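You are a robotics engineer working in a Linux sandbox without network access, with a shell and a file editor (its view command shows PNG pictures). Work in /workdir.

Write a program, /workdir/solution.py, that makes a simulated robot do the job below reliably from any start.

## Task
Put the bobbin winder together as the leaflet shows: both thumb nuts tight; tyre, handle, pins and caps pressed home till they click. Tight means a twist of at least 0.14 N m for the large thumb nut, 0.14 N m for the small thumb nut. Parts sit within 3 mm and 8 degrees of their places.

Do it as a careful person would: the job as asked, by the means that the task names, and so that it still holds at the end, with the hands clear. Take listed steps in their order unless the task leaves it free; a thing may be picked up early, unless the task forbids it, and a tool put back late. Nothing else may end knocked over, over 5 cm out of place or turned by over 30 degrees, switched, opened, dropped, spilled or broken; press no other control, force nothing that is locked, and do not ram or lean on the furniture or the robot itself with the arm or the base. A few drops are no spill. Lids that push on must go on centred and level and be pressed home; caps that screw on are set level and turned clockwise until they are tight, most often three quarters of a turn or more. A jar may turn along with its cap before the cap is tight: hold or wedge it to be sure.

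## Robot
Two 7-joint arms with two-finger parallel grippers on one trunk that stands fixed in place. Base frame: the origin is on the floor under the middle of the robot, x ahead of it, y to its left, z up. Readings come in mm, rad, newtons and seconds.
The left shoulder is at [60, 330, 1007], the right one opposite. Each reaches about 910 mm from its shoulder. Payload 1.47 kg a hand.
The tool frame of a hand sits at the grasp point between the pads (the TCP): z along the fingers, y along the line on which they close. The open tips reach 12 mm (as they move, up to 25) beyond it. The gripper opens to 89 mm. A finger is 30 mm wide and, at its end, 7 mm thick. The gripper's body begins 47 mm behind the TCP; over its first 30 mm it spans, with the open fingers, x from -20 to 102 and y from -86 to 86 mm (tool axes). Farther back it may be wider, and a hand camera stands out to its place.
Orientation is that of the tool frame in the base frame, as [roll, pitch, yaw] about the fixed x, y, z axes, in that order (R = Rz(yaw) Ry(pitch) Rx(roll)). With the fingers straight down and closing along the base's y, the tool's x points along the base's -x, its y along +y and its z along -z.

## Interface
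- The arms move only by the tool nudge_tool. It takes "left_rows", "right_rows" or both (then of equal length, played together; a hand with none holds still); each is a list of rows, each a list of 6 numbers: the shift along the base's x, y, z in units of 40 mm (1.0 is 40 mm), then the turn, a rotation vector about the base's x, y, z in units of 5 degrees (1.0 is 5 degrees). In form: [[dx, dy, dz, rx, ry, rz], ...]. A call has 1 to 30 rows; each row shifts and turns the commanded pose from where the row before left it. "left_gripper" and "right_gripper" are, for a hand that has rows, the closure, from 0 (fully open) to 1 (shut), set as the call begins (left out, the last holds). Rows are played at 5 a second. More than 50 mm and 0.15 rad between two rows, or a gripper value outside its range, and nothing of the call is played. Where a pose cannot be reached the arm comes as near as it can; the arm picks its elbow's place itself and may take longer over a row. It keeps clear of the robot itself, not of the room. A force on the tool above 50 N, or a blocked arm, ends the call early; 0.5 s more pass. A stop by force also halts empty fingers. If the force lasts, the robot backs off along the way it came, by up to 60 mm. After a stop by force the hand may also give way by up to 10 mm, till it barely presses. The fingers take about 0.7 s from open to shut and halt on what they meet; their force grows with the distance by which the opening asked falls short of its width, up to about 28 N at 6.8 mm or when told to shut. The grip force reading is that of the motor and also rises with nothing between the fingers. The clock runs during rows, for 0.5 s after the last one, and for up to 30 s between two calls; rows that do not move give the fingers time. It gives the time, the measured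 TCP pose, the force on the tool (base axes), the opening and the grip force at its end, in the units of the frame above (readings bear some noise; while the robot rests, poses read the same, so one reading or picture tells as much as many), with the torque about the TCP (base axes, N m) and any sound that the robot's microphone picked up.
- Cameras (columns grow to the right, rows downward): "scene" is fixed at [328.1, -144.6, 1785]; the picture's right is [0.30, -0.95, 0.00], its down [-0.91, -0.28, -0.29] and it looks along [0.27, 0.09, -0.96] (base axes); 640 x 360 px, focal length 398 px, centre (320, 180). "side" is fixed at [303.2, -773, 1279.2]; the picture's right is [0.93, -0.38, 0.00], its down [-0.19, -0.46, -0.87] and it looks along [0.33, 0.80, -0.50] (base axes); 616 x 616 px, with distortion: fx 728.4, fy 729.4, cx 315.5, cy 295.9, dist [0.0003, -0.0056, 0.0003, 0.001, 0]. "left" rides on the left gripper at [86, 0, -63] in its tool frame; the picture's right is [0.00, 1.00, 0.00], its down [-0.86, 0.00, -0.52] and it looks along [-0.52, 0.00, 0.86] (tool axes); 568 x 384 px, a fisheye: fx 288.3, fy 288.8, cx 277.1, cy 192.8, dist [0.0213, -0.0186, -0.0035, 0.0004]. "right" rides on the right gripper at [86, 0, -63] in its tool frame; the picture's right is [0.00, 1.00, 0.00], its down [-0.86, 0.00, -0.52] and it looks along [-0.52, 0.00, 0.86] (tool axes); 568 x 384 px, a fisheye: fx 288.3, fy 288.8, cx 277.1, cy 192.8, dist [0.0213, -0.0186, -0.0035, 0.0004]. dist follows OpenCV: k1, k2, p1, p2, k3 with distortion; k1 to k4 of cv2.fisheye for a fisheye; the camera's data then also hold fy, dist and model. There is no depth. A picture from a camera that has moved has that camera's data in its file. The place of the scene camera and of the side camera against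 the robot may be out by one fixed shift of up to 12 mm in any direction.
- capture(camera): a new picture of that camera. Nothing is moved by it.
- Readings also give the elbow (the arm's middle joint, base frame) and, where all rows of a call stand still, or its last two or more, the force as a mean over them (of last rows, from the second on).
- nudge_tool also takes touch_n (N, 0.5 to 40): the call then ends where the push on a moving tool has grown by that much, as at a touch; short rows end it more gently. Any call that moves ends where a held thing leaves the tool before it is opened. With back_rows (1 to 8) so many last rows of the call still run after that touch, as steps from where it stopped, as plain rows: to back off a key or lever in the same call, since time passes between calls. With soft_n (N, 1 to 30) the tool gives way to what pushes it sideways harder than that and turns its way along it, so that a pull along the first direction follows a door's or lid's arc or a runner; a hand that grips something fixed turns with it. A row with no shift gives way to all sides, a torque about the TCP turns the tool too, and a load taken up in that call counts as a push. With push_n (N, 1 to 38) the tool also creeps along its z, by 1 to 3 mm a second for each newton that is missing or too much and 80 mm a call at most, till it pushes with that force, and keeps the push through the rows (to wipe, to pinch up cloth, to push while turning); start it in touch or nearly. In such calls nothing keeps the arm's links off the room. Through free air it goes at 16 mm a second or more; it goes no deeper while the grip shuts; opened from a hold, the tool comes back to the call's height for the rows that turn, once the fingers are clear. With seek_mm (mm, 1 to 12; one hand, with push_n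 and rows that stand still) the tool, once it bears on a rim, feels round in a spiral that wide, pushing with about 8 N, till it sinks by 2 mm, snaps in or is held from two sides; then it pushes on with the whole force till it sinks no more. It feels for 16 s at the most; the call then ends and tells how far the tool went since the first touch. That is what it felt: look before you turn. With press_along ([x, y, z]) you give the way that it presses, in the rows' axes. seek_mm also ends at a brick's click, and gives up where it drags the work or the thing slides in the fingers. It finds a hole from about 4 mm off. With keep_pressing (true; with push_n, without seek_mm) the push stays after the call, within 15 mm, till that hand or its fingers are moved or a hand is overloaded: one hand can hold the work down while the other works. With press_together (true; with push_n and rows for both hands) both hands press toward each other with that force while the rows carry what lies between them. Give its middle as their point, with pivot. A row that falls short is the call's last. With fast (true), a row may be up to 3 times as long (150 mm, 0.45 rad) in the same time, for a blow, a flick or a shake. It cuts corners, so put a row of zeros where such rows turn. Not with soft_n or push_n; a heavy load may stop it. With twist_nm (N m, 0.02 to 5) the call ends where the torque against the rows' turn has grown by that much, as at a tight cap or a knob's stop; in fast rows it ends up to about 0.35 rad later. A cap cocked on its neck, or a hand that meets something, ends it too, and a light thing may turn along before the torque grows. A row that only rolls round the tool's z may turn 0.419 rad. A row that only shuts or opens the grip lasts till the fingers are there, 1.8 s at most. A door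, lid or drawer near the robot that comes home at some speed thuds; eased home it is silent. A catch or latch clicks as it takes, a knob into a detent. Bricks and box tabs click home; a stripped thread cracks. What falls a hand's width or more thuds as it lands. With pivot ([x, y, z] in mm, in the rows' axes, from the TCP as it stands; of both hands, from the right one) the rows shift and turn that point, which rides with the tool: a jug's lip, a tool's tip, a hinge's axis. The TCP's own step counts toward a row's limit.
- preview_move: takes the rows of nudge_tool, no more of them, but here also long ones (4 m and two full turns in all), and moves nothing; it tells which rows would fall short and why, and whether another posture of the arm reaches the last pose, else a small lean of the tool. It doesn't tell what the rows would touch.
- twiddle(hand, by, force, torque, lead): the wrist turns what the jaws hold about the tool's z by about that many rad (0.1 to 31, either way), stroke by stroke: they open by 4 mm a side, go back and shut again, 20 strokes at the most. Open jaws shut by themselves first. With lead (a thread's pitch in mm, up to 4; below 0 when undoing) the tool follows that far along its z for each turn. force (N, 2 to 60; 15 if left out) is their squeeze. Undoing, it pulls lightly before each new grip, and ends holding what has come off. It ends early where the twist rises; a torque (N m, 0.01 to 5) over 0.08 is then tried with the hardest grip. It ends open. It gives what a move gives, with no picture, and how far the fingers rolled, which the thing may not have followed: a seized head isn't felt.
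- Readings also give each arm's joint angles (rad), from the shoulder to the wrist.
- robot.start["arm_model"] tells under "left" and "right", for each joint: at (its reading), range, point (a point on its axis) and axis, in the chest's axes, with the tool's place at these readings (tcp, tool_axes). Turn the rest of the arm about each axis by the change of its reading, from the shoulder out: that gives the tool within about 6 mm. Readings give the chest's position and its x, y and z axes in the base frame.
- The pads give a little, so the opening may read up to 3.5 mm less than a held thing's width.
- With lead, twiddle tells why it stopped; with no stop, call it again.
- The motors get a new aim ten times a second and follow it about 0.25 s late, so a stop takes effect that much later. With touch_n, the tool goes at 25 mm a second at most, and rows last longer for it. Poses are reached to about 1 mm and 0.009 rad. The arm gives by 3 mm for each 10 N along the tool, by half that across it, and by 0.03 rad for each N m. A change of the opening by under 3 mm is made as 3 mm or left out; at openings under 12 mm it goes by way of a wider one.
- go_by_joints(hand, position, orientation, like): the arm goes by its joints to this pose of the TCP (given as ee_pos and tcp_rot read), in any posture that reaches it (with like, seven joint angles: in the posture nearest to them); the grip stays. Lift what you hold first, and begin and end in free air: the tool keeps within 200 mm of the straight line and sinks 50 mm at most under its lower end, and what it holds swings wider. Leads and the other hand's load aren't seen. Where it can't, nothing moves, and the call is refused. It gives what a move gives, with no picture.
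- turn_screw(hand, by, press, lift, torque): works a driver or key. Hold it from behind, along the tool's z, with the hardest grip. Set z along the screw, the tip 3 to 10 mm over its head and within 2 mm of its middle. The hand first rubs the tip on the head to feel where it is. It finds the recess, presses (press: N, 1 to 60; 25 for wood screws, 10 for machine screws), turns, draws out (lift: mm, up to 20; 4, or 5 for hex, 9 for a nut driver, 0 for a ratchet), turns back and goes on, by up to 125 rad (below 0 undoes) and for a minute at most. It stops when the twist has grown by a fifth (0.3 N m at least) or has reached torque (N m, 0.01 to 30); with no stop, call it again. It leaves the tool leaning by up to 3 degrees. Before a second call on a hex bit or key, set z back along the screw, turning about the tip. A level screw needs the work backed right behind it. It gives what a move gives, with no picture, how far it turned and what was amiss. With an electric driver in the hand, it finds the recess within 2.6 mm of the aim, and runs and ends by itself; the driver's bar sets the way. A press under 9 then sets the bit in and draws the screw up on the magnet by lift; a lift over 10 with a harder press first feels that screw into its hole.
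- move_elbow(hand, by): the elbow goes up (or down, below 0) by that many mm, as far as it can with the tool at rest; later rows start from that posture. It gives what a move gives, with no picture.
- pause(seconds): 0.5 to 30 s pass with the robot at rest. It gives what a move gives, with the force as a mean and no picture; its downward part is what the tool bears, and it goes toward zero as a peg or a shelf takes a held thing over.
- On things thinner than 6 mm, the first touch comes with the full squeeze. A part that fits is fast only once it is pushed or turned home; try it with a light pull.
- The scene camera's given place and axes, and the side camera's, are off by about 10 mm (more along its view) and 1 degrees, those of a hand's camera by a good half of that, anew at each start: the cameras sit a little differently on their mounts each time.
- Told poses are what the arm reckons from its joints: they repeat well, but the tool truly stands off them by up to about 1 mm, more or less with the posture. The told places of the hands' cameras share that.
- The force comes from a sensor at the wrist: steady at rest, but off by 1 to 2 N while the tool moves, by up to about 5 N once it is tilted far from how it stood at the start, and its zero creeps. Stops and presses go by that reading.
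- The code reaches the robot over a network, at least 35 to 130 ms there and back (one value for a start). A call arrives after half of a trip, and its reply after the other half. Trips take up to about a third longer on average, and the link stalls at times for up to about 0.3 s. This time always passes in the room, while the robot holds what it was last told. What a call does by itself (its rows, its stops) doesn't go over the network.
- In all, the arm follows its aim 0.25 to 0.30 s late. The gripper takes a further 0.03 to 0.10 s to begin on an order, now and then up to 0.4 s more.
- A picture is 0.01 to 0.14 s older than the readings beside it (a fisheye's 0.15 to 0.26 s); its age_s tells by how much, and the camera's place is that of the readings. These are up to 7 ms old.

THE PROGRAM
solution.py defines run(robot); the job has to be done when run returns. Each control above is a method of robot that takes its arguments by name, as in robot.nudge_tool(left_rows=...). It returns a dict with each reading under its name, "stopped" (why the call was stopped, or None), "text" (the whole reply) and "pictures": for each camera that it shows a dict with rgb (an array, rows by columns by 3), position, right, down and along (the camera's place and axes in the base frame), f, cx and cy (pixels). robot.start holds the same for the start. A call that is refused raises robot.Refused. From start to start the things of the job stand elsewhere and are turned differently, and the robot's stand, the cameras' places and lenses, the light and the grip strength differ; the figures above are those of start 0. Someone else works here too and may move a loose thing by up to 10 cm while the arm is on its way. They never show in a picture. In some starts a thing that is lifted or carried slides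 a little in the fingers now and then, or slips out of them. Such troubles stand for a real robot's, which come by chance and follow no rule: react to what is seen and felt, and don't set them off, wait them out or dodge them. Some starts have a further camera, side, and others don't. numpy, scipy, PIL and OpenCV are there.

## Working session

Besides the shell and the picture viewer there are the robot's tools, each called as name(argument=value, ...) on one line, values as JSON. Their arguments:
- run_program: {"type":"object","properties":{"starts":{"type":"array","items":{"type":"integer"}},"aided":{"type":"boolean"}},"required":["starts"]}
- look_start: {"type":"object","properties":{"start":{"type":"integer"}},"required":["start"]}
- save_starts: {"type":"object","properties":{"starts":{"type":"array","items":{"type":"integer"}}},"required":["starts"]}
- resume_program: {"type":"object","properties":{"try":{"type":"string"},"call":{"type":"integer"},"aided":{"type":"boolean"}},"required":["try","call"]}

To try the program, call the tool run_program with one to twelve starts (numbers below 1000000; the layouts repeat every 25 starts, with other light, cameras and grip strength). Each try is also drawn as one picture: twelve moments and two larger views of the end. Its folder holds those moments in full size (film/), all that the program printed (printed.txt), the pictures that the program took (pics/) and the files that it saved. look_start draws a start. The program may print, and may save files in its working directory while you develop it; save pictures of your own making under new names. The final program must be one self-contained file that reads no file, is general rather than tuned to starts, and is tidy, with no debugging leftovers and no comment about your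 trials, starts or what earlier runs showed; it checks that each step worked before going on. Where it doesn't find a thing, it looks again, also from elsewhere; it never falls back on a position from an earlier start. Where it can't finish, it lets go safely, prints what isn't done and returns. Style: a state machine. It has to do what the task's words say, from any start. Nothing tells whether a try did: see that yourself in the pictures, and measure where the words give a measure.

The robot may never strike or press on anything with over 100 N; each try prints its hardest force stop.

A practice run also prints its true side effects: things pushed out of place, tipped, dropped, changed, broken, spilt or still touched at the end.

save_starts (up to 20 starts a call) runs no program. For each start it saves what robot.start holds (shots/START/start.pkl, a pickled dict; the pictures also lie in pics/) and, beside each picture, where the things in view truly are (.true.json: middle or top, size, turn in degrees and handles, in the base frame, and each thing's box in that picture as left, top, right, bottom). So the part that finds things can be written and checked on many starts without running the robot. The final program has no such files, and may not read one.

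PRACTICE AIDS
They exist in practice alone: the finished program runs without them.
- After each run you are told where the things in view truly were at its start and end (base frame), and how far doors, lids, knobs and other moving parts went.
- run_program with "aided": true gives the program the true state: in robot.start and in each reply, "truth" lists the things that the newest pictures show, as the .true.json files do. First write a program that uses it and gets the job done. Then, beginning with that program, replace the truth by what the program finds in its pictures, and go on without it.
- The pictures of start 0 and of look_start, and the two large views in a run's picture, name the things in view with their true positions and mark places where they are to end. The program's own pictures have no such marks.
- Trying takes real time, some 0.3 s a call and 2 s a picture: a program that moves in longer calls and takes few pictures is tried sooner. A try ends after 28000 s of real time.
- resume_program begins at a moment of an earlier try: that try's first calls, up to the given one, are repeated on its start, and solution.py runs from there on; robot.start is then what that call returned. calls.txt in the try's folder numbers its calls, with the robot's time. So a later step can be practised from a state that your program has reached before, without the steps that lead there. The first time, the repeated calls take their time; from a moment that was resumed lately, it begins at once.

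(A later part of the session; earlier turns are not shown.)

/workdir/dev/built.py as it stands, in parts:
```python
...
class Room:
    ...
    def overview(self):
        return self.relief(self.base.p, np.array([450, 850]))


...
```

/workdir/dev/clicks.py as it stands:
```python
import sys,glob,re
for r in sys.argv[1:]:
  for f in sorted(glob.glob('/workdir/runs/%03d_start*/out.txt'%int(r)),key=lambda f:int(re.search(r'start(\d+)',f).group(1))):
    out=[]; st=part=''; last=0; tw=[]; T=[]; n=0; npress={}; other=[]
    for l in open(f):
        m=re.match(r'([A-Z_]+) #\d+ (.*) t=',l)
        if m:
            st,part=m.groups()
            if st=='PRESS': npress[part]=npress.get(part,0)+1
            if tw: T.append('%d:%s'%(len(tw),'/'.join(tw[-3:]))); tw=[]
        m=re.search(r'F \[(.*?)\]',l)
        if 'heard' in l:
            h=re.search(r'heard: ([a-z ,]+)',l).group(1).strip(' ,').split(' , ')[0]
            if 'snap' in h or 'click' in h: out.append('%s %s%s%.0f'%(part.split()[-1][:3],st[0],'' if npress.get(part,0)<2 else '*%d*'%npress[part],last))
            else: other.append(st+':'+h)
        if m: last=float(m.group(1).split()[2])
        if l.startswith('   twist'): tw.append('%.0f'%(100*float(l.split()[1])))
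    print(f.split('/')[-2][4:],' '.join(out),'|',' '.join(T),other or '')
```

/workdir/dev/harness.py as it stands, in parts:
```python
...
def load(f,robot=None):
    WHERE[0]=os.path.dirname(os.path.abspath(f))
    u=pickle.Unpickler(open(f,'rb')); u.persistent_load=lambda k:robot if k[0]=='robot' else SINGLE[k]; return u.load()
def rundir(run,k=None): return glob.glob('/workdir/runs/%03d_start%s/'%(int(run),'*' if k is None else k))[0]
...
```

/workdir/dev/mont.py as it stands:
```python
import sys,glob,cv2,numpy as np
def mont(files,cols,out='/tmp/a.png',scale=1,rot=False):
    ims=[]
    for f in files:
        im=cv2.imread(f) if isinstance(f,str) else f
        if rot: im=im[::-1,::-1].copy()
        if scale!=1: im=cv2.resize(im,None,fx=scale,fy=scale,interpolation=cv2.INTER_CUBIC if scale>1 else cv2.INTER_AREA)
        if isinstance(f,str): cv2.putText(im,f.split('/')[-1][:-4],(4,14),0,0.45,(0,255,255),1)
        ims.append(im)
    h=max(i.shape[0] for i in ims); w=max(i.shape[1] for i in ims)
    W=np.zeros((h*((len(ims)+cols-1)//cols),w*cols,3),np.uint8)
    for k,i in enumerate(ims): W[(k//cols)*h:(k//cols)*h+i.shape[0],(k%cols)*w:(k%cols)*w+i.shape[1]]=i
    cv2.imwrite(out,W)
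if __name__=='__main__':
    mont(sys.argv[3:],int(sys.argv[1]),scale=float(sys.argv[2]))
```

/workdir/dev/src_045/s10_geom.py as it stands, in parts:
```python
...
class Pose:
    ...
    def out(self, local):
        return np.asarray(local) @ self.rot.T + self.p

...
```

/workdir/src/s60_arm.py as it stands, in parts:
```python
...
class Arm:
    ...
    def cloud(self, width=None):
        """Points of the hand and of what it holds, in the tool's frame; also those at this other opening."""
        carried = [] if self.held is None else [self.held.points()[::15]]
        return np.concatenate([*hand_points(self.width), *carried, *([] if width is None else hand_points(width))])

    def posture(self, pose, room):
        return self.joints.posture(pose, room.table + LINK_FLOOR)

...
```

run_program(starts=[62,63,64,65,66,67,68,69,70,71,72,73])

```text
start 62: the program ran to its end; ended at 2377 s after 1630 calls; force stops 0; side effects: none; picture: runs/054_start62/film.png
truly, at the start (base frame, mm): brass spacer middle [612.0, -349.0, 745.0], turned 123.0 degrees; brass spacer middle [522.0, -122.0, 745.0], turned -19.0 degrees; bobbin spindle middle [530.0, 31.0, 761.0], turned 166.0 degrees; brass bobbin middle [534.0, -249.0, 746.0], turned -135.0 degrees; drive wheel middle [762.0, -235.0, 761.0], turned -90.0 degrees; tension disc middle [602.0, 280.0, 758.0], turned -90.0 degrees; tension disc middle [602.0, 340.0, 758.0], turned -90.0 degrees; tension spring middle [632.0, 99.0, 746.0], turned -52.0 degrees; felt pad middle [677.0, 295.0, 758.0], turned -90.0 degrees; cotton spool middle [772.0, 365.0, 769.0], turned -90.0 degrees; rubber tyre middle [671.0, -292.0, 752.0], turned 17.0 degrees; bobbin cap middle [672.0, -160.0, 755.0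], turned -90.0 degrees; large thumb nut middle [869.0, -210.0, 747.0], turned 53.0 degrees; crank handle middle [732.0, -56.0, 754.0], turned 136.0 degrees; small thumb nut middle [650.0, 539.0, 746.0], turned -40.0 degrees; spool pin middle [526.0, 284.0, 748.0], turned -164.0 degrees
truly, at the end (base frame, mm): brass spacer middle [737.0, 31.0, 761.0], turned 152.0 degrees; brass spacer middle [737.0, 90.0, 761.0], turned -12.0 degrees; bobbin spindle middle [736.0, 91.0, 787.0], turned 177.0 degrees; brass bobbin middle [736.0, 91.0, 793.0], turned -122.0 degrees; drive wheel middle [737.0, 31.0, 779.0], turned -91.0 degrees; tension disc middle [705.0, 148.0, 773.0], turned 150.0 degrees; tension disc middle [705.0, 148.0, 768.0], turned -105.0 degrees; tension spring middle [704.0, 147.0, 782.0], turned -52.0 degrees; felt pad middle [766.0, 182.0, 780.0], turned -105.0 degrees; cotton spool middle [767.0, 182.0, 803.0], turned -127.0 degrees; rubber tyre middle [736.0, 91.0, 773.0], turned 33.0 degrees; bobbin cap middle [736.0, 91.0, 808.0], turned -75.0 degrees; large thumb nut middle [737.0, 30.0, 798.0], turned 85.0 degrees; crank handle middle [736.0, -2.0, 796.0], turned 157.0 degrees; small thumb nut middle [704.0, 148.0, 794.0], turned -48.0 degrees; spool pin middle [767.0, 182.0, 795.0], turned 90.0 degrees

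start 63: the program ran to its end; ended at 2610 s after 1907 calls; force stops 0; side effects: none; picture: runs/054_start63/film.png
truly, at the start (base frame, mm): brass spacer middle [627.0, 17.0, 745.0], turned -110.0 degrees; brass spacer middle [516.0, -281.0, 745.0], turned -26.0 degrees; bobbin spindle middle [845.0, -24.0, 761.0], turned 13.0 degrees; brass bobbin middle [578.0, -401.0, 746.0], turned -142.0 degrees; drive wheel middle [686.0, -434.0, 753.0], turned 145.0 degrees; tension disc middle [602.0, 230.0, 758.0], turned -90.0 degrees; tension disc middle [602.0, 290.0, 758.0], turned -90.0 degrees; tension spring middle [637.0, 119.0, 746.0], turned 46.0 degrees; felt pad middle [677.0, 245.0, 758.0], turned -90.0 degrees; cotton spool middle [772.0, 315.0, 769.0], turned -90.0 degrees; rubber tyre middle [560.0, -197.0, 750.0], turned 70.0 degrees; bobbin cap middle [672.0, -210.0, 755.0], turned -90.0 degrees; large thumb nut middle [525.0, 34.0, 747.0], turned 109.0 degrees; crank handle middle [716.0, -178.0, 757.0], turned 28.0 degrees; small thumb nut middle [577.0, 119.0, 746.0], turned -32.0 degrees; spool pin middle [714.0, 484.0, 748.0], turned 35.0 degrees
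truly, at the end (base frame, mm): brass spacer middle [736.0, 40.0, 761.0], turned -110.0 degrees; brass spacer middle [737.0, -20.0, 761.0], turned -11.0 degrees; bobbin spindle middle [736.0, 41.0, 787.0], turned 159.0 degrees; brass bobbin middle [736.0, 41.0, 793.0], turned -105.0 degrees; drive wheel middle [736.0, -20.0, 779.0], turned -88.0 degrees; tension disc middle [704.0, 98.0, 773.0], turned -7.0 degrees; tension disc middle [704.0, 98.0, 768.0], turned -120.0 degrees; tension spring middle [704.0, 99.0, 782.0], turned -44.0 degrees; felt pad middle [766.0, 132.0, 780.0], turned -97.0 degrees; cotton spool middle [766.0, 133.0, 803.0], turned -113.0 degrees; rubber tyre middle [736.0, 41.0, 773.0], turned -171.0 degrees; bobbin cap middle [736.0, 41.0, 808.0], turned 177.0 degrees; large thumb nut middle [736.0, -20.0, 798.0], turned 98.0 degrees; crank handle middle [737.0, -53.0, 796.0], turned -121.0 degrees; small thumb nut middle [704.0, 98.0, 794.0], turned -68.0 degrees; spool pin middle [766.0, 132.0, 795.0], turned 90.0 degrees

start 64: the program ran to its end; ended at 2512 s after 1756 calls; force stops 1, the hardest at 50 N; side effects: none; picture: runs/054_start64/film.png
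truly, at the start (base frame, mm): brass spacer middle [908.0, -211.0, 745.0], turned -179.0 degrees; brass spacer middle [544.0, -145.0, 745.0], turned 66.0 degrees; bobbin spindle middle [632.0, 27.0, 761.0], turned 63.0 degrees; brass bobbin middle [734.0, -73.0, 754.0], turned 125.0 degrees; drive wheel middle [668.0, -333.0, 758.0], turned -152.0 degrees; tension disc middle [602.0, 280.0, 758.0], turned -90.0 degrees; tension disc middle [602.0, 340.0, 758.0], turned -90.0 degrees; tension spring middle [584.0, 169.0, 746.0], turned -78.0 degrees; felt pad middle [677.0, 295.0, 758.0], turned -90.0 degrees; cotton spool middle [772.0, 365.0, 769.0], turned -90.0 degrees; rubber tyre middle [800.0, -72.0, 752.0], turned 134.0 degrees; bobbin cap middle [672.0, -160.0, 755.0], turned -90.0 degrees; large thumb nut middle [535.0, -216.0, 747.0], turned 129.0 degrees; crank handle middle [613.0, -200.0, 757.0], turned 103.0 degrees; small thumb nut middle [633.0, 194.0, 746.0], turned 7.0 degrees; spool pin middle [778.0, 250.0, 751.0], turned -36.0 degrees
truly, at the end (base frame, mm): brass spacer middle [736.0, 91.0, 761.0], turned 174.0 degrees; brass spacer middle [737.0, 30.0, 761.0], turned 87.0 degrees; bobbin spindle middle [736.0, 91.0, 787.0], turned 69.0 degrees; brass bobbin middle [736.0, 91.0, 793.0], turned 132.0 degrees; drive wheel middle [737.0, 30.0, 779.0], turned -88.0 degrees; tension disc middle [705.0, 148.0, 773.0], turned 38.0 degrees; tension disc middle [704.0, 148.0, 768.0], turned -173.0 degrees; tension spring middle [705.0, 148.0, 782.0], turned -153.0 degrees; felt pad middle [766.0, 182.0, 780.0], turned -105.0 degrees; cotton spool middle [766.0, 182.0, 803.0], turned -128.0 degrees; rubber tyre middle [736.0, 91.0, 773.0],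 turned 123.0 degrees; bobbin cap middle [736.0, 91.0, 808.0], turned -90.0 degrees; large thumb nut middle [737.0, 30.0, 798.0], turned 162.0 degrees; crank handle middle [738.0, -3.0, 796.0], turned -172.0 degrees; small thumb nut middle [704.0, 148.0, 794.0], turned 43.0 degrees; spool pin middle [766.0, 182.0, 795.0], turned -180.0 degrees

start 65: the program ran to its end; ended at 2338 s after 1652 calls; force stops 0; side effects: none; picture: runs/054_start65/film.png
truly, at the start (base frame, mm): brass spacer middle [530.0, 205.0, 745.0], turned 25.0 degrees; brass spacer middle [747.0, -253.0, 753.0], turned -6.0 degrees; bobbin spindle middle [572.0, 178.0, 761.0], turned 177.0 degrees; brass bobbin middle [643.0, -106.0, 754.0], turned -171.0 degrees; drive wheel middle [584.0, 12.0, 753.0], turned 85.0 degrees; tension disc middle [602.0, 280.0, 758.0], turned -90.0 degrees; tension disc middle [602.0, 340.0, 758.0], turned -90.0 degrees; tension spring middle [713.0, 249.0, 754.0], turned -43.0 degrees; felt pad middle [677.0, 295.0, 758.0], turned -90.0 degrees; cotton spool middle [772.0, 365.0, 769.0], turned -90.0 degrees; rubber tyre middle [791.0, -75.0, 752.0], turned -47.0 degrees; bobbin cap middle [669.0, -157.0, 755.0], turned -86.0 degrees; large thumb nut middle [807.0, -358.0, 747.0], turned 102.0 degrees; crank handle middle [614.0, 88.0, 748.0], turned 82.0 degrees; small thumb nut middle [713.0, 512.0, 746.0], turned -127.0 degrees; spool pin middle [787.0, 306.0, 756.0], turned 165.0 degrees
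truly, at the end (base frame, mm): brass spacer middle [737.0, 30.0, 761.0], turned 17.0 degrees; brass spacer middle [737.0, 91.0, 761.0], turned 1.0 degrees; bobbin spindle middle [737.0, 91.0, 787.0], turned 162.0 degrees; brass bobbin middle [737.0, 90.0, 793.0], turned 151.0 degrees; drive wheel middle [737.0, 31.0, 779.0], turned -91.0 degrees; tension disc middle [705.0, 148.0, 773.0], turned -142.0 degrees; tension disc middle [705.0, 148.0, 768.0], turned 165.0 degrees; tension spring middle [705.0, 148.0, 782.0], turned -59.0 degrees; felt pad middle [767.0, 182.0, 780.0], turned -127.0 degrees; cotton spool middle [767.0, 182.0, 803.0], turned -120.0 degrees; rubber tyre middle [737.0, 91.0, 773.0], turned -26.0 degrees; bobbin cap middle [737.0, 91.0, 808.0], turned 31.0 degrees; large thumb nut middle [737.0, 30.0, 797.0], turned 133.0 degrees; crank handle middle [736.0, -2.0, 796.0], turned -99.0 degrees; small thumb nut middle [705.0, 148.0, 794.0], turned 138.0 degrees; spool pin middle [767.0, 182.0, 795.0], turned 120.0 degrees

start 66: the program ran to its end; ended at 2147 s after 1487 calls; force stops 0; side effects: none; picture: runs/054_start66/film.png
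truly, at the start (base frame, mm): brass spacer middle [736.0, -352.0, 745.0], turned -5.0 degrees; brass spacer middle [522.0, -142.0, 745.0], turned -55.0 degrees; bobbin spindle middle [594.0, -226.0, 769.0], turned 75.0 degrees; brass bobbin middle [554.0, 52.0, 746.0], turned 32.0 degrees; drive wheel middle [898.0, -237.0, 753.0], turned -10.0 degrees; tension disc middle [602.0, 280.0, 758.0], turned -90.0 degrees; tension disc middle [602.0, 340.0, 758.0], turned -90.0 degrees; tension spring middle [526.0, 312.0, 746.0], turned 57.0 degrees; felt pad middle [677.0, 295.0, 758.0], turned -90.0 degrees; cotton spool middle [772.0, 365.0, 769.0], turned -90.0 degrees; rubber tyre middle [615.0, -27.0, 744.0], turned 130.0 degrees; bobbin cap middle [672.0, -160.0, 755.0], turned -90.0 degrees; large thumb nut middle [586.0, -275.0, 755.0], turned -70.0 degrees; crank handle middle [637.0, 75.0, 748.0], turned -85.0 degrees; small thumb nut middle [750.0, 251.0, 754.0], turned -110.0 degrees; spool pin middle [546.0, 459.0, 748.0], turned 172.0 degrees
truly, at the end (base frame, mm): brass spacer middle [737.0, 31.0, 761.0], turned 28.0 degrees; brass spacer middle [737.0, 91.0, 761.0], turned -20.0 degrees; bobbin spindle middle [737.0, 91.0, 787.0], turned 98.0 degrees; brass bobbin middle [737.0, 91.0, 793.0], turned 33.0 degrees; drive wheel middle [737.0, 31.0, 779.0], turned -89.0 degrees; tension disc middle [705.0, 148.0, 768.0], turned -59.0 degrees; tension disc middle [704.0, 148.0, 773.0], turned -22.0 degrees; tension spring middle [706.0, 148.0, 782.0], turned 50.0 degrees; felt pad middle [767.0, 182.0, 780.0], turned -105.0 degrees; cotton spool middle [767.0, 183.0, 803.0], turned -105.0 degrees; rubber tyre middle [737.0, 91.0, 773.0], turned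 172.0 degrees; bobbin cap middle [737.0, 91.0, 808.0], turned -98.0 degrees; large thumb nut middle [737.0, 30.0, 798.0], turned -42.0 degrees; crank handle middle [737.0, -2.0, 796.0], turned -125.0 degrees; small thumb nut middle [705.0, 148.0, 794.0], turned 161.0 degrees; spool pin middle [767.0, 182.0, 795.0], turned 150.0 degrees

start 67: the program ran to its end; ended at 2200 s after 1552 calls; force stops 0; side effects: none; picture: runs/054_start67/film.png
truly, at the start (base frame, mm): brass spacer middle [634.0, -131.0, 753.0], turned 158.0 degrees; brass spacer middle [854.0, -185.0, 745.0], turned 174.0 degrees; bobbin spindle middle [729.0, -279.0, 769.0], turned -18.0 degrees; brass bobbin middle [528.0, -175.0, 746.0], turned 131.0 degrees; drive wheel middle [702.0, -383.0, 758.0], turned -68.0 degrees; tension disc middle [602.0, 230.0, 758.0], turned -90.0 degrees; tension disc middle [602.0, 290.0, 758.0], turned -90.0 degrees; tension spring middle [528.0, 403.0, 746.0], turned 108.0 degrees; felt pad middle [677.0, 245.0, 758.0], turned -90.0 degrees; cotton spool middle [772.0, 315.0, 769.0], turned -90.0 degrees; rubber tyre middle [600.0, -349.0, 752.0], turned 147.0 degrees; bobbin cap middle [672.0, -210.0, 755.0], turned -90.0 degrees; large thumb nut middle [571.0, 13.0, 747.0], turned -91.0 degrees; crank handle middle [621.0, 85.0, 749.0], turned 129.0 degrees; small thumb nut middle [556.0, 373.0, 750.0], turned -89.0 degrees; spool pin middle [587.0, 447.0, 751.0], turned -59.0 degrees
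truly, at the end (base frame, mm): brass spacer middle [737.0, -19.0, 761.0], turned 164.0 degrees; brass spacer middle [737.0, 41.0, 761.0], turned -178.0 degrees; bobbin spindle middle [736.0, 41.0, 787.0], turned 7.0 degrees; brass bobbin middle [736.0, 41.0, 793.0], turned 152.0 degrees; drive wheel middle [737.0, -19.0, 779.0], turned -90.0 degrees; tension disc middle [705.0, 99.0, 773.0], turned 160.0 degrees; tension disc middle [704.0, 99.0, 768.0], turned -15.0 degrees; tension spring middle [705.0, 98.0, 782.0], turned 63.0 degrees; felt pad middle [767.0, 133.0, 780.0], turned -97.0 degrees; cotton spool middle [766.0, 133.0, 803.0], turned -113.0 degrees; rubber tyre middle [736.0, 41.0, 773.0], turned 78.0 degrees; bobbin cap middle [736.0, 41.0, 808.0], turned -173.0 degrees; large thumb nut middle [737.0, -20.0, 798.0], turned -90.0 degrees; crank handle middle [737.0, -52.0, 796.0], turned 58.0 degrees; small thumb nut middle [704.0, 98.0, 794.0], turned -167.0 degrees; spool pin middle [766.0, 133.0, 795.0], turned 98.0 degrees

start 68: the program ran to its end; ended at 2219 s after 1578 calls; force stops 0; side effects: none; picture: runs/054_start68/film.png
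truly, at the start (base frame, mm): brass spacer middle [638.0, 5.0, 745.0], turned -85.0 degrees; brass spacer middle [836.0, -40.0, 745.0], turned -99.0 degrees; bobbin spindle middle [536.0, -421.0, 761.0], turned 120.0 degrees; brass bobbin middle [586.0, -444.0, 746.0], turned 78.0 degrees; drive wheel middle [725.0, -385.0, 761.0], turned 51.0 degrees; tension disc middle [602.0, 180.0, 758.0], turned -90.0 degrees; tension disc middle [602.0, 240.0, 758.0], turned -90.0 degrees; tension spring middle [697.0, 448.0, 746.0], turned 6.0 degrees; felt pad middle [677.0, 195.0, 758.0], turned -90.0 degrees; cotton spool middle [772.0, 265.0, 769.0], turned -90.0 degrees; rubber tyre middle [514.0, -339.0, 744.0], turned 15.0 degrees; bobbin cap middle [672.0, -260.0, 755.0], turned -90.0 degrees; large thumb nut middle [534.0, -273.0, 747.0], turned -8.0 degrees; crank handle middle [556.0, -128.0, 748.0], turned 130.0 degrees; small thumb nut middle [586.0, -1.0, 746.0], turned -175.0 degrees; spool pin middle [532.0, 298.0, 748.0], turned 138.0 degrees
truly, at the end (base frame, mm): brass spacer middle [737.0, -9.0, 761.0], turned -100.0 degrees; brass spacer middle [737.0, -70.0, 761.0], turned -117.0 degrees; bobbin spindle middle [736.0, -9.0, 787.0], turned 158.0 degrees; brass bobbin middle [737.0, -9.0, 793.0], turned 123.0 degrees; drive wheel middle [736.0, -69.0, 779.0], turned -91.0 degrees; tension disc middle [705.0, 48.0, 773.0], turned 30.0 degrees; tension disc middle [705.0, 49.0, 768.0], turned -158.0 degrees; tension spring middle [704.0, 48.0, 782.0], turned -29.0 degrees; felt pad middle [766.0, 82.0, 780.0], turned -94.0 degrees; cotton spool middle [766.0, 82.0, 803.0], turned -104.0 degrees; rubber tyre middle [736.0, -9.0, 773.0], turned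 46.0 degrees; bobbin cap middle [736.0, -9.0, 808.0], turned -180.0 degrees; large thumb nut middle [736.0, -70.0, 798.0], turned 98.0 degrees; crank handle middle [736.0, -102.0, 796.0], turned 22.0 degrees; small thumb nut middle [705.0, 48.0, 794.0], turned -175.0 degrees; spool pin middle [767.0, 82.0, 795.0], turned 83.0 degrees

start 69: the program ran to its end; ended at 1946 s after 1459 calls; force stops 0; side effects: none; picture: runs/054_start69/film.png
truly, at the start (base frame, mm): brass spacer middle [635.0, 85.0, 745.0], turned -103.0 degrees; brass spacer middle [586.0, -53.0, 745.0], turned -169.0 degrees; bobbin spindle middle [590.0, 41.0, 761.0], turned 151.0 degrees; brass bobbin middle [621.0, -124.0, 746.0], turned -108.0 degrees; drive wheel middle [718.0, -392.0, 761.0], turned 43.0 degrees; tension disc middle [597.0, 187.0, 758.0], turned -91.0 degrees; tension disc middle [597.0, 247.0, 758.0], turned -91.0 degrees; tension spring middle [831.0, 78.0, 746.0], turned -21.0 degrees; felt pad middle [672.0, 201.0, 758.0], turned -91.0 degrees; cotton spool middle [768.0, 270.0, 769.0], turned -91.0 degrees; rubber tyre middle [618.0, -391.0, 752.0], turned 104.0 degrees; bobbin cap middle [672.0, -260.0, 755.0], turned -90.0 degrees; large thumb nut middle [537.0, -79.0, 747.0], turned -52.0 degrees; crank handle middle [586.0, -302.0, 757.0], turned 163.0 degrees; small thumb nut middle [520.0, 107.0, 746.0], turned -166.0 degrees; spool pin middle [689.0, 370.0, 756.0], turned -171.0 degrees
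truly, at the end (base frame, mm): brass spacer middle [736.0, -70.0, 761.0], turned -121.0 degrees; brass spacer middle [737.0, -9.0, 761.0], turned 176.0 degrees; bobbin spindle middle [736.0, -9.0, 787.0], turned 143.0 degrees; brass bobbin middle [736.0, -9.0, 793.0], turned -108.0 degrees; drive wheel middle [736.0, -69.0, 779.0], turned -89.0 degrees; tension disc middle [705.0, 48.0, 773.0], turned -105.0 degrees; tension disc middle [705.0, 48.0, 768.0], turned -113.0 degrees; tension spring middle [705.0, 49.0, 782.0], turned -27.0 degrees; felt pad middle [767.0, 83.0, 780.0], turned -98.0 degrees; cotton spool middle [767.0, 83.0, 803.0], turned -113.0 degrees; rubber tyre middle [736.0, -9.0, 773.0], turned 132.0 degrees; bobbin cap middle [736.0, -9.0, 808.0], turned -76.0 degrees; large thumb nut middle [736.0, -70.0, 798.0], turned -46.0 degrees; crank handle middle [737.0, -102.0, 796.0], turned -91.0 degrees; small thumb nut middle [705.0, 48.0, 794.0], turned -179.0 degrees; spool pin middle [767.0, 83.0, 795.0], turned 120.0 degrees

start 70: the program ran to its end; ended at 1970 s after 1417 calls; force stops 0; side effects: none; picture: runs/054_start70/film.png
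truly, at the start (base frame, mm): brass spacer middle [601.0, -75.0, 745.0], turned -67.0 degrees; brass spacer middle [633.0, 16.0, 745.0], turned -153.0 degrees; bobbin spindle middle [570.0, -459.0, 761.0], turned 60.0 degrees; brass bobbin middle [598.0, -411.0, 754.0], turned -105.0 degrees; drive wheel middle [768.0, -343.0, 761.0], turned -90.0 degrees; tension disc middle [602.0, 180.0, 758.0], turned -90.0 degrees; tension disc middle [602.0, 240.0, 758.0], turned -90.0 degrees; tension spring middle [536.0, -48.0, 746.0], turned -117.0 degrees; felt pad middle [677.0, 195.0, 758.0], turned -90.0 degrees; cotton spool middle [772.0, 265.0, 769.0], turned -90.0 degrees; rubber tyre middle [755.0, -511.0, 744.0], turned -116.0 degrees; bobbin cap middle [677.0, -269.0, 755.0], turned -90.0 degrees; large thumb nut middle [634.0, -312.0, 755.0], turned 123.0 degrees; crank handle middle [509.0, -330.0, 748.0], turned 169.0 degrees; small thumb nut middle [703.0, 151.0, 754.0], turned 129.0 degrees; spool pin middle [852.0, 240.0, 748.0], turned 148.0 degrees
truly, at the end (base frame, mm): brass spacer middle [737.0, -10.0, 761.0], turned -75.0 degrees; brass spacer middle [736.0, -69.0, 761.0], turned -166.0 degrees; bobbin spindle middle [737.0, -9.0, 787.0], turned 106.0 degrees; brass bobbin middle [736.0, -9.0, 793.0], turned -173.0 degrees; drive wheel middle [736.0, -69.0, 779.0], turned -90.0 degrees; tension disc middle [705.0, 48.0, 768.0], turned 37.0 degrees; tension disc middle [705.0, 48.0, 773.0], turned -120.0 degrees; tension spring middle [704.0, 48.0, 782.0], turned -134.0 degrees; felt pad middle [767.0, 82.0, 780.0], turned -97.0 degrees; cotton spool middle [767.0, 83.0, 803.0], turned -113.0 degrees; rubber tyre middle [737.0, -9.0, 773.0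], turned -94.0 degrees; bobbin cap middle [737.0, -9.0, 808.0], turned -52.0 degrees; large thumb nut middle [736.0, -70.0, 798.0], turned 154.0 degrees; crank handle middle [736.0, -102.0, 796.0], turned -83.0 degrees; small thumb nut middle [705.0, 48.0, 794.0], turned 5.0 degrees; spool pin middle [767.0, 82.0, 795.0], turned 90.0 degrees

start 71: the program ran to its end; ended at 2131 s after 1548 calls; force stops 0; side effects: none; picture: runs/054_start71/film.png
truly, at the start (base frame, mm): brass spacer middle [648.0, -29.0, 745.0], turned 114.0 degrees; brass spacer middle [623.0, -108.0, 753.0], turned -75.0 degrees; bobbin spindle middle [565.0, -10.0, 761.0], turned -18.0 degrees; brass bobbin middle [807.0, -332.0, 746.0], turned -83.0 degrees; drive wheel middle [864.0, -201.0, 757.0], turned 140.0 degrees; tension disc middle [615.0, 265.0, 758.0], turned -83.0 degrees; tension disc middle [607.0, 325.0, 758.0], turned -83.0 degrees; tension spring middle [632.0, 16.0, 746.0], turned -143.0 degrees; felt pad middle [687.0, 290.0, 758.0], turned -83.0 degrees; cotton spool middle [772.0, 371.0, 769.0], turned -83.0 degrees; rubber tyre middle [721.0, -116.0, 752.0], turned 83.0 degrees; bobbin cap middle [672.0, -160.0, 755.0], turned -90.0 degrees; large thumb nut middle [630.0, -348.0, 747.0], turned 161.0 degrees; crank handle middle [523.0, 115.0, 748.0], turned 68.0 degrees; small thumb nut middle [607.0, 104.0, 746.0], turned -168.0 degrees; spool pin middle [707.0, 239.0, 751.0], turned -44.0 degrees
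truly, at the end (base frame, mm): brass spacer middle [736.0, 30.0, 761.0], turned 105.0 degrees; brass spacer middle [736.0, 90.0, 761.0], turned -64.0 degrees; bobbin spindle middle [736.0, 91.0, 787.0], turned -4.0 degrees; brass bobbin middle [736.0, 91.0, 793.0], turned -53.0 degrees; drive wheel middle [736.0, 30.0, 779.0], turned -90.0 degrees; tension disc middle [705.0, 148.0, 773.0], turned 121.0 degrees; tension disc middle [705.0, 148.0, 768.0], turned -68.0 degrees; tension spring middle [705.0, 147.0, 782.0], turned -126.0 degrees; felt pad middle [766.0, 183.0, 780.0], turned -96.0 degrees; cotton spool middle [766.0, 183.0, 803.0], turned -97.0 degrees; rubber tyre middle [736.0, 91.0, 773.0], turned 116.0 degrees; bobbin cap middle [736.0, 91.0, 808.0], turned -67.0 degrees; large thumb nut middle [737.0, 30.0, 798.0], turned -167.0 degrees; crank handle middle [736.0, -3.0, 796.0], turned 101.0 degrees; small thumb nut middle [704.0, 148.0, 794.0], turned -127.0 degrees; spool pin middle [766.0, 182.0, 795.0], turned 92.0 degrees

start 72: the program ran to its end; ended at 2102 s after 1490 calls; force stops 0; side effects: none; picture: runs/054_start72/film.png
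truly, at the start (base frame, mm): brass spacer middle [487.0, -329.0, 745.0], turned -117.0 degrees; brass spacer middle [587.0, -132.0, 745.0], turned 148.0 degrees; bobbin spindle middle [537.0, -139.0, 761.0], turned -155.0 degrees; brass bobbin middle [469.0, -475.0, 746.0], turned 156.0 degrees; drive wheel middle [678.0, -490.0, 757.0], turned 156.0 degrees; tension disc middle [552.0, 130.0, 758.0], turned -90.0 degrees; tension disc middle [552.0, 190.0, 758.0], turned -90.0 degrees; tension spring middle [574.0, -18.0, 746.0], turned 147.0 degrees; felt pad middle [627.0, 145.0, 758.0], turned -90.0 degrees; cotton spool middle [722.0, 215.0, 769.0], turned -90.0 degrees; rubber tyre middle [549.0, -490.0, 744.0], turned 175.0 degrees; bobbin cap middle [622.0, -310.0, 755.0], turned -90.0 degrees; large thumb nut middle [695.0, -207.0, 751.0], turned 163.0 degrees; crank handle middle [464.0, -268.0, 748.0], turned -155.0 degrees; small thumb nut middle [813.0, 225.0, 746.0], turned -12.0 degrees; spool pin middle [587.0, 373.0, 748.0], turned 173.0 degrees
truly, at the end (base frame, mm): brass spacer middle [687.0, -120.0, 761.0], turned 175.0 degrees; brass spacer middle [687.0, -59.0, 761.0], turned -168.0 degrees; bobbin spindle middle [687.0, -59.0, 787.0], turned 150.0 degrees; brass bobbin middle [469.0, -475.0, 746.0], turned 156.0 degrees; drive wheel middle [687.0, -120.0, 779.0], turned -89.0 degrees; tension disc middle [655.0, -2.0, 773.0], turned -122.0 degrees; tension disc middle [655.0, -2.0, 768.0], turned -45.0 degrees; tension spring middle [655.0, -1.0, 782.0], turned 164.0 degrees; felt pad middle [717.0, 32.0, 780.0], turned -90.0 degrees; cotton spool middle [722.0, 215.0, 769.0], turned -90.0 degrees; rubber tyre middle [687.0,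 -59.0, 773.0], turned -126.0 degrees; bobbin cap middle [622.0, -310.0, 755.0], turned -90.0 degrees; large thumb nut middle [687.0, -120.0, 798.0], turned 137.0 degrees; crank handle middle [687.0, -153.0, 796.0], turned 177.0 degrees; small thumb nut middle [655.0, -2.0, 794.0], turned -32.0 degrees; spool pin middle [717.0, 32.0, 795.0], turned 120.0 degrees

start 73: the program ran to its end; ended at 2882 s after 2236 calls; force stops 0; side effects: none; picture: runs/054_start73/film.png
truly, at the start (base frame, mm): brass spacer middle [628.0, -376.0, 745.0], turned -75.0 degrees; brass spacer middle [594.0, -125.0, 753.0], turned 14.0 degrees; bobbin spindle middle [542.0, -239.0, 761.0], turned -40.0 degrees; brass bobbin middle [617.0, 128.0, 746.0], turned 165.0 degrees; drive wheel middle [646.0, -294.0, 761.0], turned 14.0 degrees; tension disc middle [602.0, 280.0, 758.0], turned -90.0 degrees; tension disc middle [602.0, 340.0, 758.0], turned -90.0 degrees; tension spring middle [534.0, 303.0, 746.0], turned -106.0 degrees; felt pad middle [677.0, 295.0, 758.0], turned -90.0 degrees; cotton spool middle [772.0, 365.0, 769.0], turned -90.0 degrees; rubber tyre middle [571.0, 50.0, 744.0], turned -159.0 degrees; bobbin cap middle [672.0, -160.0, 755.0], turned -90.0 degrees; large thumb nut middle [518.0, -41.0, 747.0], turned -104.0 degrees; crank handle middle [832.0, 231.0, 749.0], turned 119.0 degrees; small thumb nut middle [567.0, 204.0, 746.0], turned 165.0 degrees; spool pin middle [531.0, 426.0, 748.0], turned 151.0 degrees
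truly, at the end (base frame, mm): brass spacer middle [737.0, 30.0, 761.0], turned -44.0 degrees; brass spacer middle [737.0, 90.0, 761.0], turned 58.0 degrees; bobbin spindle middle [737.0, 91.0, 787.0], turned -14.0 degrees; brass bobbin middle [617.0, 128.0, 746.0], turned 165.0 degrees; drive wheel middle [737.0, 31.0, 779.0], turned -90.0 degrees; tension disc middle [705.0, 148.0, 773.0], turned -145.0 degrees; tension disc middle [705.0, 149.0, 768.0], turned -83.0 degrees; tension spring middle [534.0, 303.0, 746.0], turned -106.0 degrees; felt pad middle [677.0, 295.0, 758.0], turned -90.0 degrees; cotton spool middle [772.0, 365.0, 769.0], turned -90.0 degrees; rubber tyre middle [737.0, 91.0, 773.0], turned -140.0 degrees; bobbin cap middle [672.0, -160.0, 755.0], turned -90.0 degrees; large thumb nut middle [737.0, 30.0, 797.0], turned -92.0 degrees; crank handle middle [737.0, -2.0, 796.0], turned 178.0 degrees; small thumb nut middle [567.0, 204.0, 746.0], turned 165.0 degrees; spool pin middle [531.0, 426.0, 748.0], turned 151.0 degrees
```

```bash
cd /workdir; grep -E "Setback|Not done|put together|REFUSED|Traceback|passed its limit" runs/054_start*/out.txt | cut -c1-220; python dev/clicks.py 54
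```

```text
runs/054_start62/out.txt:Setback in FIT: the brass bobbin slipped out of the fingers
runs/054_start62/out.txt:The bobbin winder is put together.
runs/054_start63/out.txt:Setback in PICK: the bobbin spindle slipped out of the fingers
runs/054_start63/out.txt:Setback in FIT: the spool cap slipped out of the fingers
runs/054_start63/out.txt:The bobbin winder is put together.
runs/054_start64/out.txt:Setback in PICK: the spacer is no longer there
runs/054_start64/out.txt:    #1455 tcp [46.2 38.3 74.8] F [-1.8  0.1  4.5] w 0.0  heard: snap stopped in row 2 (left hand): the force on the tool passed its limit at 50 N (the readings are from after the stop)
runs/054_start64/out.txt:The bobbin winder is put together.
runs/054_start65/out.txt:The bobbin winder is put together.
runs/054_start66/out.txt:The bobbin winder is put together.
runs/054_start67/out.txt:The bobbin winder is put together.
runs/054_start68/out.txt:Setback in PICK: the fingers did not get hold of the large thumb nut
runs/054_start68/out.txt:The bobbin winder is put together.
runs/054_start69/out.txt:The bobbin winder is put together.
runs/054_start70/out.txt:    REFUSED go_by_joints it found no way there; nothing moved
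runs/054_start70/out.txt:The bobbin winder is put together.
runs/054_start71/out.txt:Setback in PICK: the fingers did not get hold of the spool pin
runs/054_start71/out.txt:The bobbin winder is put together.
runs/054_start72/out.txt:Setback in FIT: the large thumb nut slipped out of the fingers
runs/054_start72/out.txt:Setback in PICK: the right arm finds no free way
runs/054_start72/out.txt:Setback in RECOVER: the right arm finds no free way
runs/054_start72/out.txt:Setback in RECOVER: the right arm finds no free way
runs/054_start72/out.txt:Setback in RECOVER: the right arm finds no free way
runs/054_start72/out.txt:Setback in RECOVER: the right arm finds no free way
runs/054_start72/out.txt:Setback in RECOVER: the right arm finds no free way
runs/054_start72/out.txt:Setback in RECOVER: the right arm finds no free way
runs/054_start72/out.txt:Setback in RECOVER: the right arm finds no free way
runs/054_start72/out.txt:Setback in RECOVER: the right arm finds no free way
runs/054_start72/out.txt:Setback in RECOVER: the right arm finds no free way
runs/054_start72/out.txt:Setback in RECOVER: the right arm finds no free way
runs/054_start72/out.txt:Setback in RECOVER: the right arm finds no free way
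runs/054_start72/out.txt:Setback in RECOVER: the right arm finds no free way
runs/054_start72/out.txt:Setback in RECOVER: the right arm finds no free way
runs/054_start72/out.txt:Setback in RECOVER: the right arm finds no free way
runs/054_start72/out.txt:Setback in LEAVE: the right arm finds no free way
runs/054_start72/out.txt:Setback in LEAVE: the right arm finds no free way
runs/054_start72/out.txt:Setback in LEAVE: the right arm finds no free way
runs/054_start72/out.txt:Not done: the brass bobbin is not fitted; the cotton spool is not fitted; the bobbin cap is not fitted; the spool cap is not fitted.
runs/054_start73/out.txt:Setback in PICK: the spacer slipped out of the fingers
runs/054_start73/out.txt:Setback in FIT: the bobbin spindle slipped out of the fingers
runs/054_start73/out.txt:Not done: the tension spring is not fitted; the small thumb nut is not fitted; the spool pin is not fitted; the thread guide is not fitted; the felt pad is not fitted; the brass bobbin is not fit
start62 tyr P22 han F12 pin F16 gui F15 cap F19 cap F14 | 8:9/22/23 4:15/20/23 
start63 tyr F16 han P18 pin F18 gui P17 cap F14 cap F13 | 3:-5/21/21 13:17/21/20 
start64 tyr P29 han F7 pin F18 gui P25 cap F16 cap P22 | 3:-4/20/22 7:16/21/24 
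start65 tyr F17 han P18 pin F10 gui F13 cap P26 cap F11 | 3:-10/20/29 14:13/19/21 
start66 tyr F23 han P17 pin F19 gui F22 cap F22 cap F19 | 3:-18/25/27 3:-2/21/21 
start67 tyr P28 han F14 pin F19 gui F22 cap F13 cap P22 | 3:-19/23/26 4:20/19/23 
start68 tyr P24 han F6 pin F13 gui F13 cap F16 cap F12 | 3:-17/24/24 6:20/18/27 
start69 tyr F20 han F16 pin F11 gui F16 cap F14 cap F17 | 3:-12/22/24 6:14/17/27 
start70 tyr F13 han F11 pin F13 gui F17 cap F10 cap F10 | 6:17/20/22 3:-2/20/26 
start71 tyr F19 han F15 pin F25 gui F15 cap F19 cap F23 | 3:-21/20/22 3:-3/21/22 
start72 tyr F19 han F18 pin P9 gui F10 | 5:18/21/21 11:18/20/21 
start73 tyr P25 han P15 | 3:-25/24/23 
```

```bash
cd /workdir && grep -n -B14 -A4 "Setback in PICK: the right arm finds" runs/054_start72/out.txt | cut -c1-220; echo; awk '/INSPECT.*tension spring/{f=1} f' runs/054_start73/out.txt | cut -c1-200 | head -70; grep -n "spring" runs/054_start73/out.txt | head -8 | cut -c1-200
```

```text
562-    #1447 foot [29.5 91.3 74.6] F [ 0.1 -0.2 -0.4] w 32.8 {'touch_n': 4} 
563-    #1449 foot [29.7 92.2 27.1] F [-0.4 -0.2 -0.6] w 32.8 {'touch_n': 6} 
564-    #1450 foot [30.1 91.7 21.1] F [-0.3 -0.4  0.3] w 32.8 {'touch_n': 4} stopped in row 9 (left hand): TOUCH
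565-VERIFY #1452 felt pad t=2054 cpu=133
566-    #1454 tcp [ 25.4  93.9 133.9] F [-0.4 -0.2 -0.5] w 0.0  
567-   base 51 [686.91 -60.3  755.96] -0.05
568-   on post [(-0.1, 0, 0.51, 0.61), (-0.1, 0, 0.51, 0.61)]
569-   tip [-0.97 -0.41 -0.1 ] 0.48
570-Fitted: felt pad
571-INSPECT #1465 brass bobbin t=2067 cpu=134
572-   seen brass bobbin [ 468.8 -475.8  744.5] moved [-0.6 -0.3 -1.3] tilt 0 hd 129 m 0.66 c 0.57 brass_bobbin:45
573-PLAN #1485 brass bobbin t=2092 cpu=134
574-PICK #1485 brass bobbin t=2092 cpu=135
575-  carry 0.7 grip 0.7 [r l0 to-32 y0 top o28 c0.0] [r l0 to-23 y0 top o28 c0.0]
576:Setback in PICK: the right arm finds no free way
577-RECOVER #1487 brass bobbin t=2096 cpu=135
578-Setback in RECOVER: the right arm finds no free way
579-RECOVER #1488 brass bobbin t=2097 cpu=135
580-Setback in RECOVER: the right arm finds no free way

INSPECT #1228 tension spring t=1640 cpu=156
   nothing at tension spring [ 494. -278.  747.]
INSPECT #1246 tension spring t=1663 cpu=157
   nothing at tension spring [495. 441. 748.]
INSPECT #1264 tension spring t=1685 cpu=157
   nothing at tension spring [865. 265. 748.]
INSPECT #1279 tension spring t=1704 cpu=158
   nothing at tension spring [ 865. -143.  752.]
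INSPECT #1293 tension spring t=1722 cpu=158
SURVEY #1293 tension spring t=1722 cpu=158
   find cotton spool [772. 365. 770.] tilt 0 cotton_spool:57
   find thread guide [790. 527. 747.] tilt 90 thread_guide:50 tension_spring:13
   find spool pin [531. 426. 748.] tilt 99 spool_pin:48
   find spool cap [677. 365. 754.] tilt 0 spool_cap:41
   find felt pad [677. 296. 756.] tilt 0 felt_pad:40
   find brass bobbin [618. 128. 746.] tilt 0 brass_bobbin:38 small_thumb_nut:20
   find bobbin cap [ 672. -161.  756.] tilt 0 bobbin_cap:35
   find small thumb nut [568. 204. 747.] tilt 0 small_thumb_nut:31 brass_bobbin:16
   find None [683.  15. 764.] tilt 99 spool_pin:14
   find tension spring [ 494. -481.  747.] tilt 73 tension_spring:14
INSPECT #1376 tension spring t=1804 cpu=184
   nothing at tension spring [ 494. -481.  747.]
INSPECT #1392 tension spring t=1845 cpu=184
   nothing at tension spring [495. -58. 746.]
INSPECT #1407 tension spring t=1862 cpu=185
   nothing at tension spring [797.  16. 763.]
INSPECT #1420 tension spring t=1878 cpu=185
   nothing at tension spring [495. 314. 747.]
INSPECT #1436 tension spring t=1898 cpu=186
SURVEY #1436 tension spring t=1898 cpu=186
   find cotton spool [772. 365. 770.] tilt 0 cotton_spool:50
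   find thread guide [790. 527. 747.] tilt 90 thread_guide:48 tension_spring:12
   find brass bobbin [618. 129. 746.] tilt 0 brass_bobbin:43 small_thumb_nut:26
   find spool cap [677. 365. 753.] tilt 0 spool_cap:40
   find felt pad [677. 295. 757.] tilt 10 felt_pad:34
   find spool pin [531. 426. 748.] tilt 99 spool_pin:33
   find bobbin cap [ 672. -160.  756.] tilt 0 bobbin_cap:26
   find small thumb nut [568. 203. 747.] tilt 0 small_thumb_nut:21 brass_bobbin:20
   find tension spring [ 492. -467.  747.] tilt 90 tension_spring:8
INSPECT #1559 tension spring t=2030 cpu=207
   nothing at tension spring [ 492. -467.  747.]
INSPECT #1571 tension spring t=2062 cpu=207
   nothing at tension spring [ 492. -536.  746.]
INSPECT #1582 tension spring t=2074 cpu=208
   nothing at tension spring [ 492. -333.  747.]
INSPECT #1595 tension spring t=2088 cpu=208
   nothing at tension spring [ 492. -113.  747.]
INSPECT #1610 tension spring t=2107 cpu=209
SURVEY #1610 tension spring t=2107 cpu=209
   find cotton spool [772. 365. 770.] tilt 0 cotton_spool:57
   find thread guide [790. 527. 747.] tilt 90 thread_guide:53 tension_spring:11
   find spool pin [531. 426. 748.] tilt 99 spool_pin:51
   find spool cap [677. 365. 753.] tilt 0 spool_cap:43
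   find brass bobbin [618. 128. 746.] tilt 0 brass_bobbin:41 small_thumb_nut:21
   find felt pad [677. 295. 756.] tilt 0 felt_pad:40
   find bobbin cap [ 672. -161.  756.] tilt 0 bobbin_cap:35
   find small thumb nut [568. 203. 748.] tilt 16 small_thumb_nut:30 brass_bobbin:11
   find tension spring [495. 441. 746.] tilt 76 tension_spring:9
INSPECT #1694 tension spring t=2190 cpu=231
   nothing at tension spring [495. 441. 746.]
INSPECT #1708 tension spring t=2226 cpu=231
   nothing at tension spring [ 865. -140.  752.]
INSPECT #1723 tension spring t=2244 cpu=232
   nothing at tension spring [865. 265. 748.]
INSPECT #1737 tension spring t=2262 cpu=232
   nothing at tension spring [495. -58. 747.]
INSPECT #1754 tension spring t=2284 cpu=233
SURVEY #1754 tension spring t=2284 cpu=233
   find thread guide [790. 527. 747.] tilt 90 thread_guide:48 tension_spring:14
   find cotton spool [772. 365. 770.] tilt 0 cotton_spool:46
14:   find rubber tyre [571.  50. 745.] tilt 0 rubber_tyre:61 large_thumb_nut:7 spool_cap:5 tension_spring:5
16:   find thread guide [790. 527. 747.] tilt 90 thread_guide:53 tension_spring:12
23:   find bobbin spindle [ 543. -240.  762.] tilt 0 bobbin_spindle:36 tension_disc:15 tension_spring:6
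27:   find spacer [ 629. -376.  745.] tilt 0 spacer:30 brass_bobbin:18 tension_spring:6
30:   find tension spring [495. 446. 747.] tilt 76 tension_spring:10
32:   seen spacer [ 628.8 -376.1  745.2] moved [-0.1 -0.2 -0.1] tilt 0 hd 32 m 0.50 c 0.40 spacer:29 brass_bobbin:16 tension_spring:5
72:   find thread guide [790. 527. 747.] tilt 90 thread_guide:51 tension_spring:14
77:   find bobbin spindle [ 543. -240.  762.] tilt 0 bobbin_spindle:39 tension_disc:15 tension_spring:7 large_thumb_nut:5
```

```bash
cd /workdir && tail -n 30 runs/054_start72/calls.txt | cut -c1-260; ls runs/054_start72/ck | tail -30 | tr '\n' ' '; cat > dev/t38.py <<'EOF'
import sys; sys.path.insert(0,'/workdir/dev')
from harness import *
d=rundir(54,72)
for f in sorted(glob.glob(d+'ck/14[6-9]*.pkl')):
    job,_=load(f); a=job.arms[1]
    rel=job.room.overview(); gap=lambda p:rel.gap(p.out(a.cloud()),12)
    print(f[-18:],a.pose.p,a.pose.rot[:,2],a.pose.rot[:,0],a.angles,a.force,'gap',gap(a.pose),a.posture(a.pose,job.room))
print(a.joints.limits.T)
EOF
python dev/t38.py
```

```text
1461 2063.1 s go_by_joints
1462 2064.7 s go_by_joints
1463 2065.5 s nudge_tool
1464 2066.6 s pause
1465 2066.7 s capture
1466 2068.4 s nudge_tool
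1467 2069.8 s go_by_joints
1468 2071.3 s go_by_joints
1469 2072.9 s go_by_joints
1470 2074.3 s go_by_joints
1471 2075.8 s go_by_joints
1472 2077.2 s go_by_joints
1473 2078.7 s go_by_joints
1474 2079.7 s nudge_tool
1475 2080.8 s pause
1476 2080.9 s capture
1477 2082.0 s nudge_tool
1478 2083.5 s go_by_joints
1479 2085.1 s go_by_joints
1480 2086.6 s go_by_joints
1481 2088.0 s go_by_joints
1482 2090.2 s go_by_joints
1483 2091.2 s nudge_tool
1484 2092.3 s pause
1485 2092.4 s capture
1486 2094.5 s nudge_tool
1487 2095.6 s nudge_tool
1488 2097.4 s nudge_tool
1489 2099.9 s nudge_tool
1490 2101.8 s nudge_tool
inspect_0858.pkl inspect_0919.pkl inspect_0973.pkl inspect_1020.pkl inspect_1032.pkl inspect_1045.pkl inspect_1096.pkl inspect_1246.pkl inspect_1328.pkl inspect_1364.pkl inspect_1428.pkl inspect_1485.pkl survey_0185.pkl survey_0646.pkl verify_0233.pkl verify_0282.pkl verify_0331.pkl verify_0392.pkl verify_0475.pkl verify_0502.pkl verify_0799.pkl verify_0901.pkl verify_0957.pkl verify_1010.pkl verify_1084.pkl verify_1234.pkl verify_1287.pkl verify_1316.pkl verify_1414.pkl verify_1465.pkl k/1465_INSPECT.pkl [ 400.39 -480.05 1022.37] [-0.  0. -1.] [ 0.94 -0.35 -0.  ] [-0.41 -0.36 -0.01  2.23  0.    1.26 -0.06] [0.  0.  1.5] gap 258.10044905061295 (array([-0.44, -0.36,  0.02,  2.24,  0.01,  1.26, -0.07]), 0.00022867981063264746)
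2/ck/1485_PLAN.pkl [ 399.79 -484.15  782.77] [ 0.72 -0.26 -0.64] [0.52 0.81 0.26] [ 0.42  0.91 -0.92  2.94 -0.36 -1.43 -0.57] [-0.5 -0.3  0.9] gap 18.011691360909822 (array([-0.51,  0.55, -0.01,  2.99, -0.15, -1.27, -1.29]), 0.008696527628646625)
k/1487_RECOVER.pkl [ 400.39 -484.25  860.07] [ 0.72 -0.26 -0.64] [0.52 0.81 0.26] [ 0.89  0.52 -1.58  3.05 -0.68 -1.06 -0.61] [-0.6 -0.3  0.9] gap 95.29870909553313 (array([-2.3 , -0.87,  1.58,  3.  , -0.78, -1.28, -0.31]), 2.0341010723693564)
k/1488_RECOVER.pkl [ 400.39 -484.35  910.37] [ 0.72 -0.26 -0.64] [0.52 0.81 0.26] [ 1.25  0.65 -2.12  3.   -1.09 -0.94 -0.29] [-0.4 -0.4  1. ] gap 145.61169136090984 (array([-1.86, -0.62,  1.  ,  3.  , -1.07, -0.92, -0.31]), 1.1121866193590977)
k/1489_RECOVER.pkl [ 401.29 -484.45  960.57] [ 0.72 -0.26 -0.64] [0.52 0.81 0.26] [ 1.35  0.77 -2.35  2.87 -1.42 -0.95  0.04] [-0.3 -0.3  1.2] gap 195.79870909553313 (array([-0.19, -0.66,  0.05,  3.01,  1.13, -0.14, -2.2 ]), 0.5768066566220603)
k/1490_RECOVER.pkl [ 400.19 -484.55 1009.77] [ 0.72 -0.26 -0.64] [0.52 0.81 0.26] [ 1.34  0.85 -2.45  2.72 -1.63 -1.03  0.28] [-0.3 -0.5  1. ] gap 244.98883262676634 (array([-0.46, -0.88,  0.13,  3.  ,  0.59,  0.16, -1.75]), 0.16293469949243589)
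[[-3.05 -2.02 -3.05 -0.05 -3.05 -1.66 -3.05]
 [ 3.05  2.06  3.05  3.16  3.05  3.11  3.05]]
```

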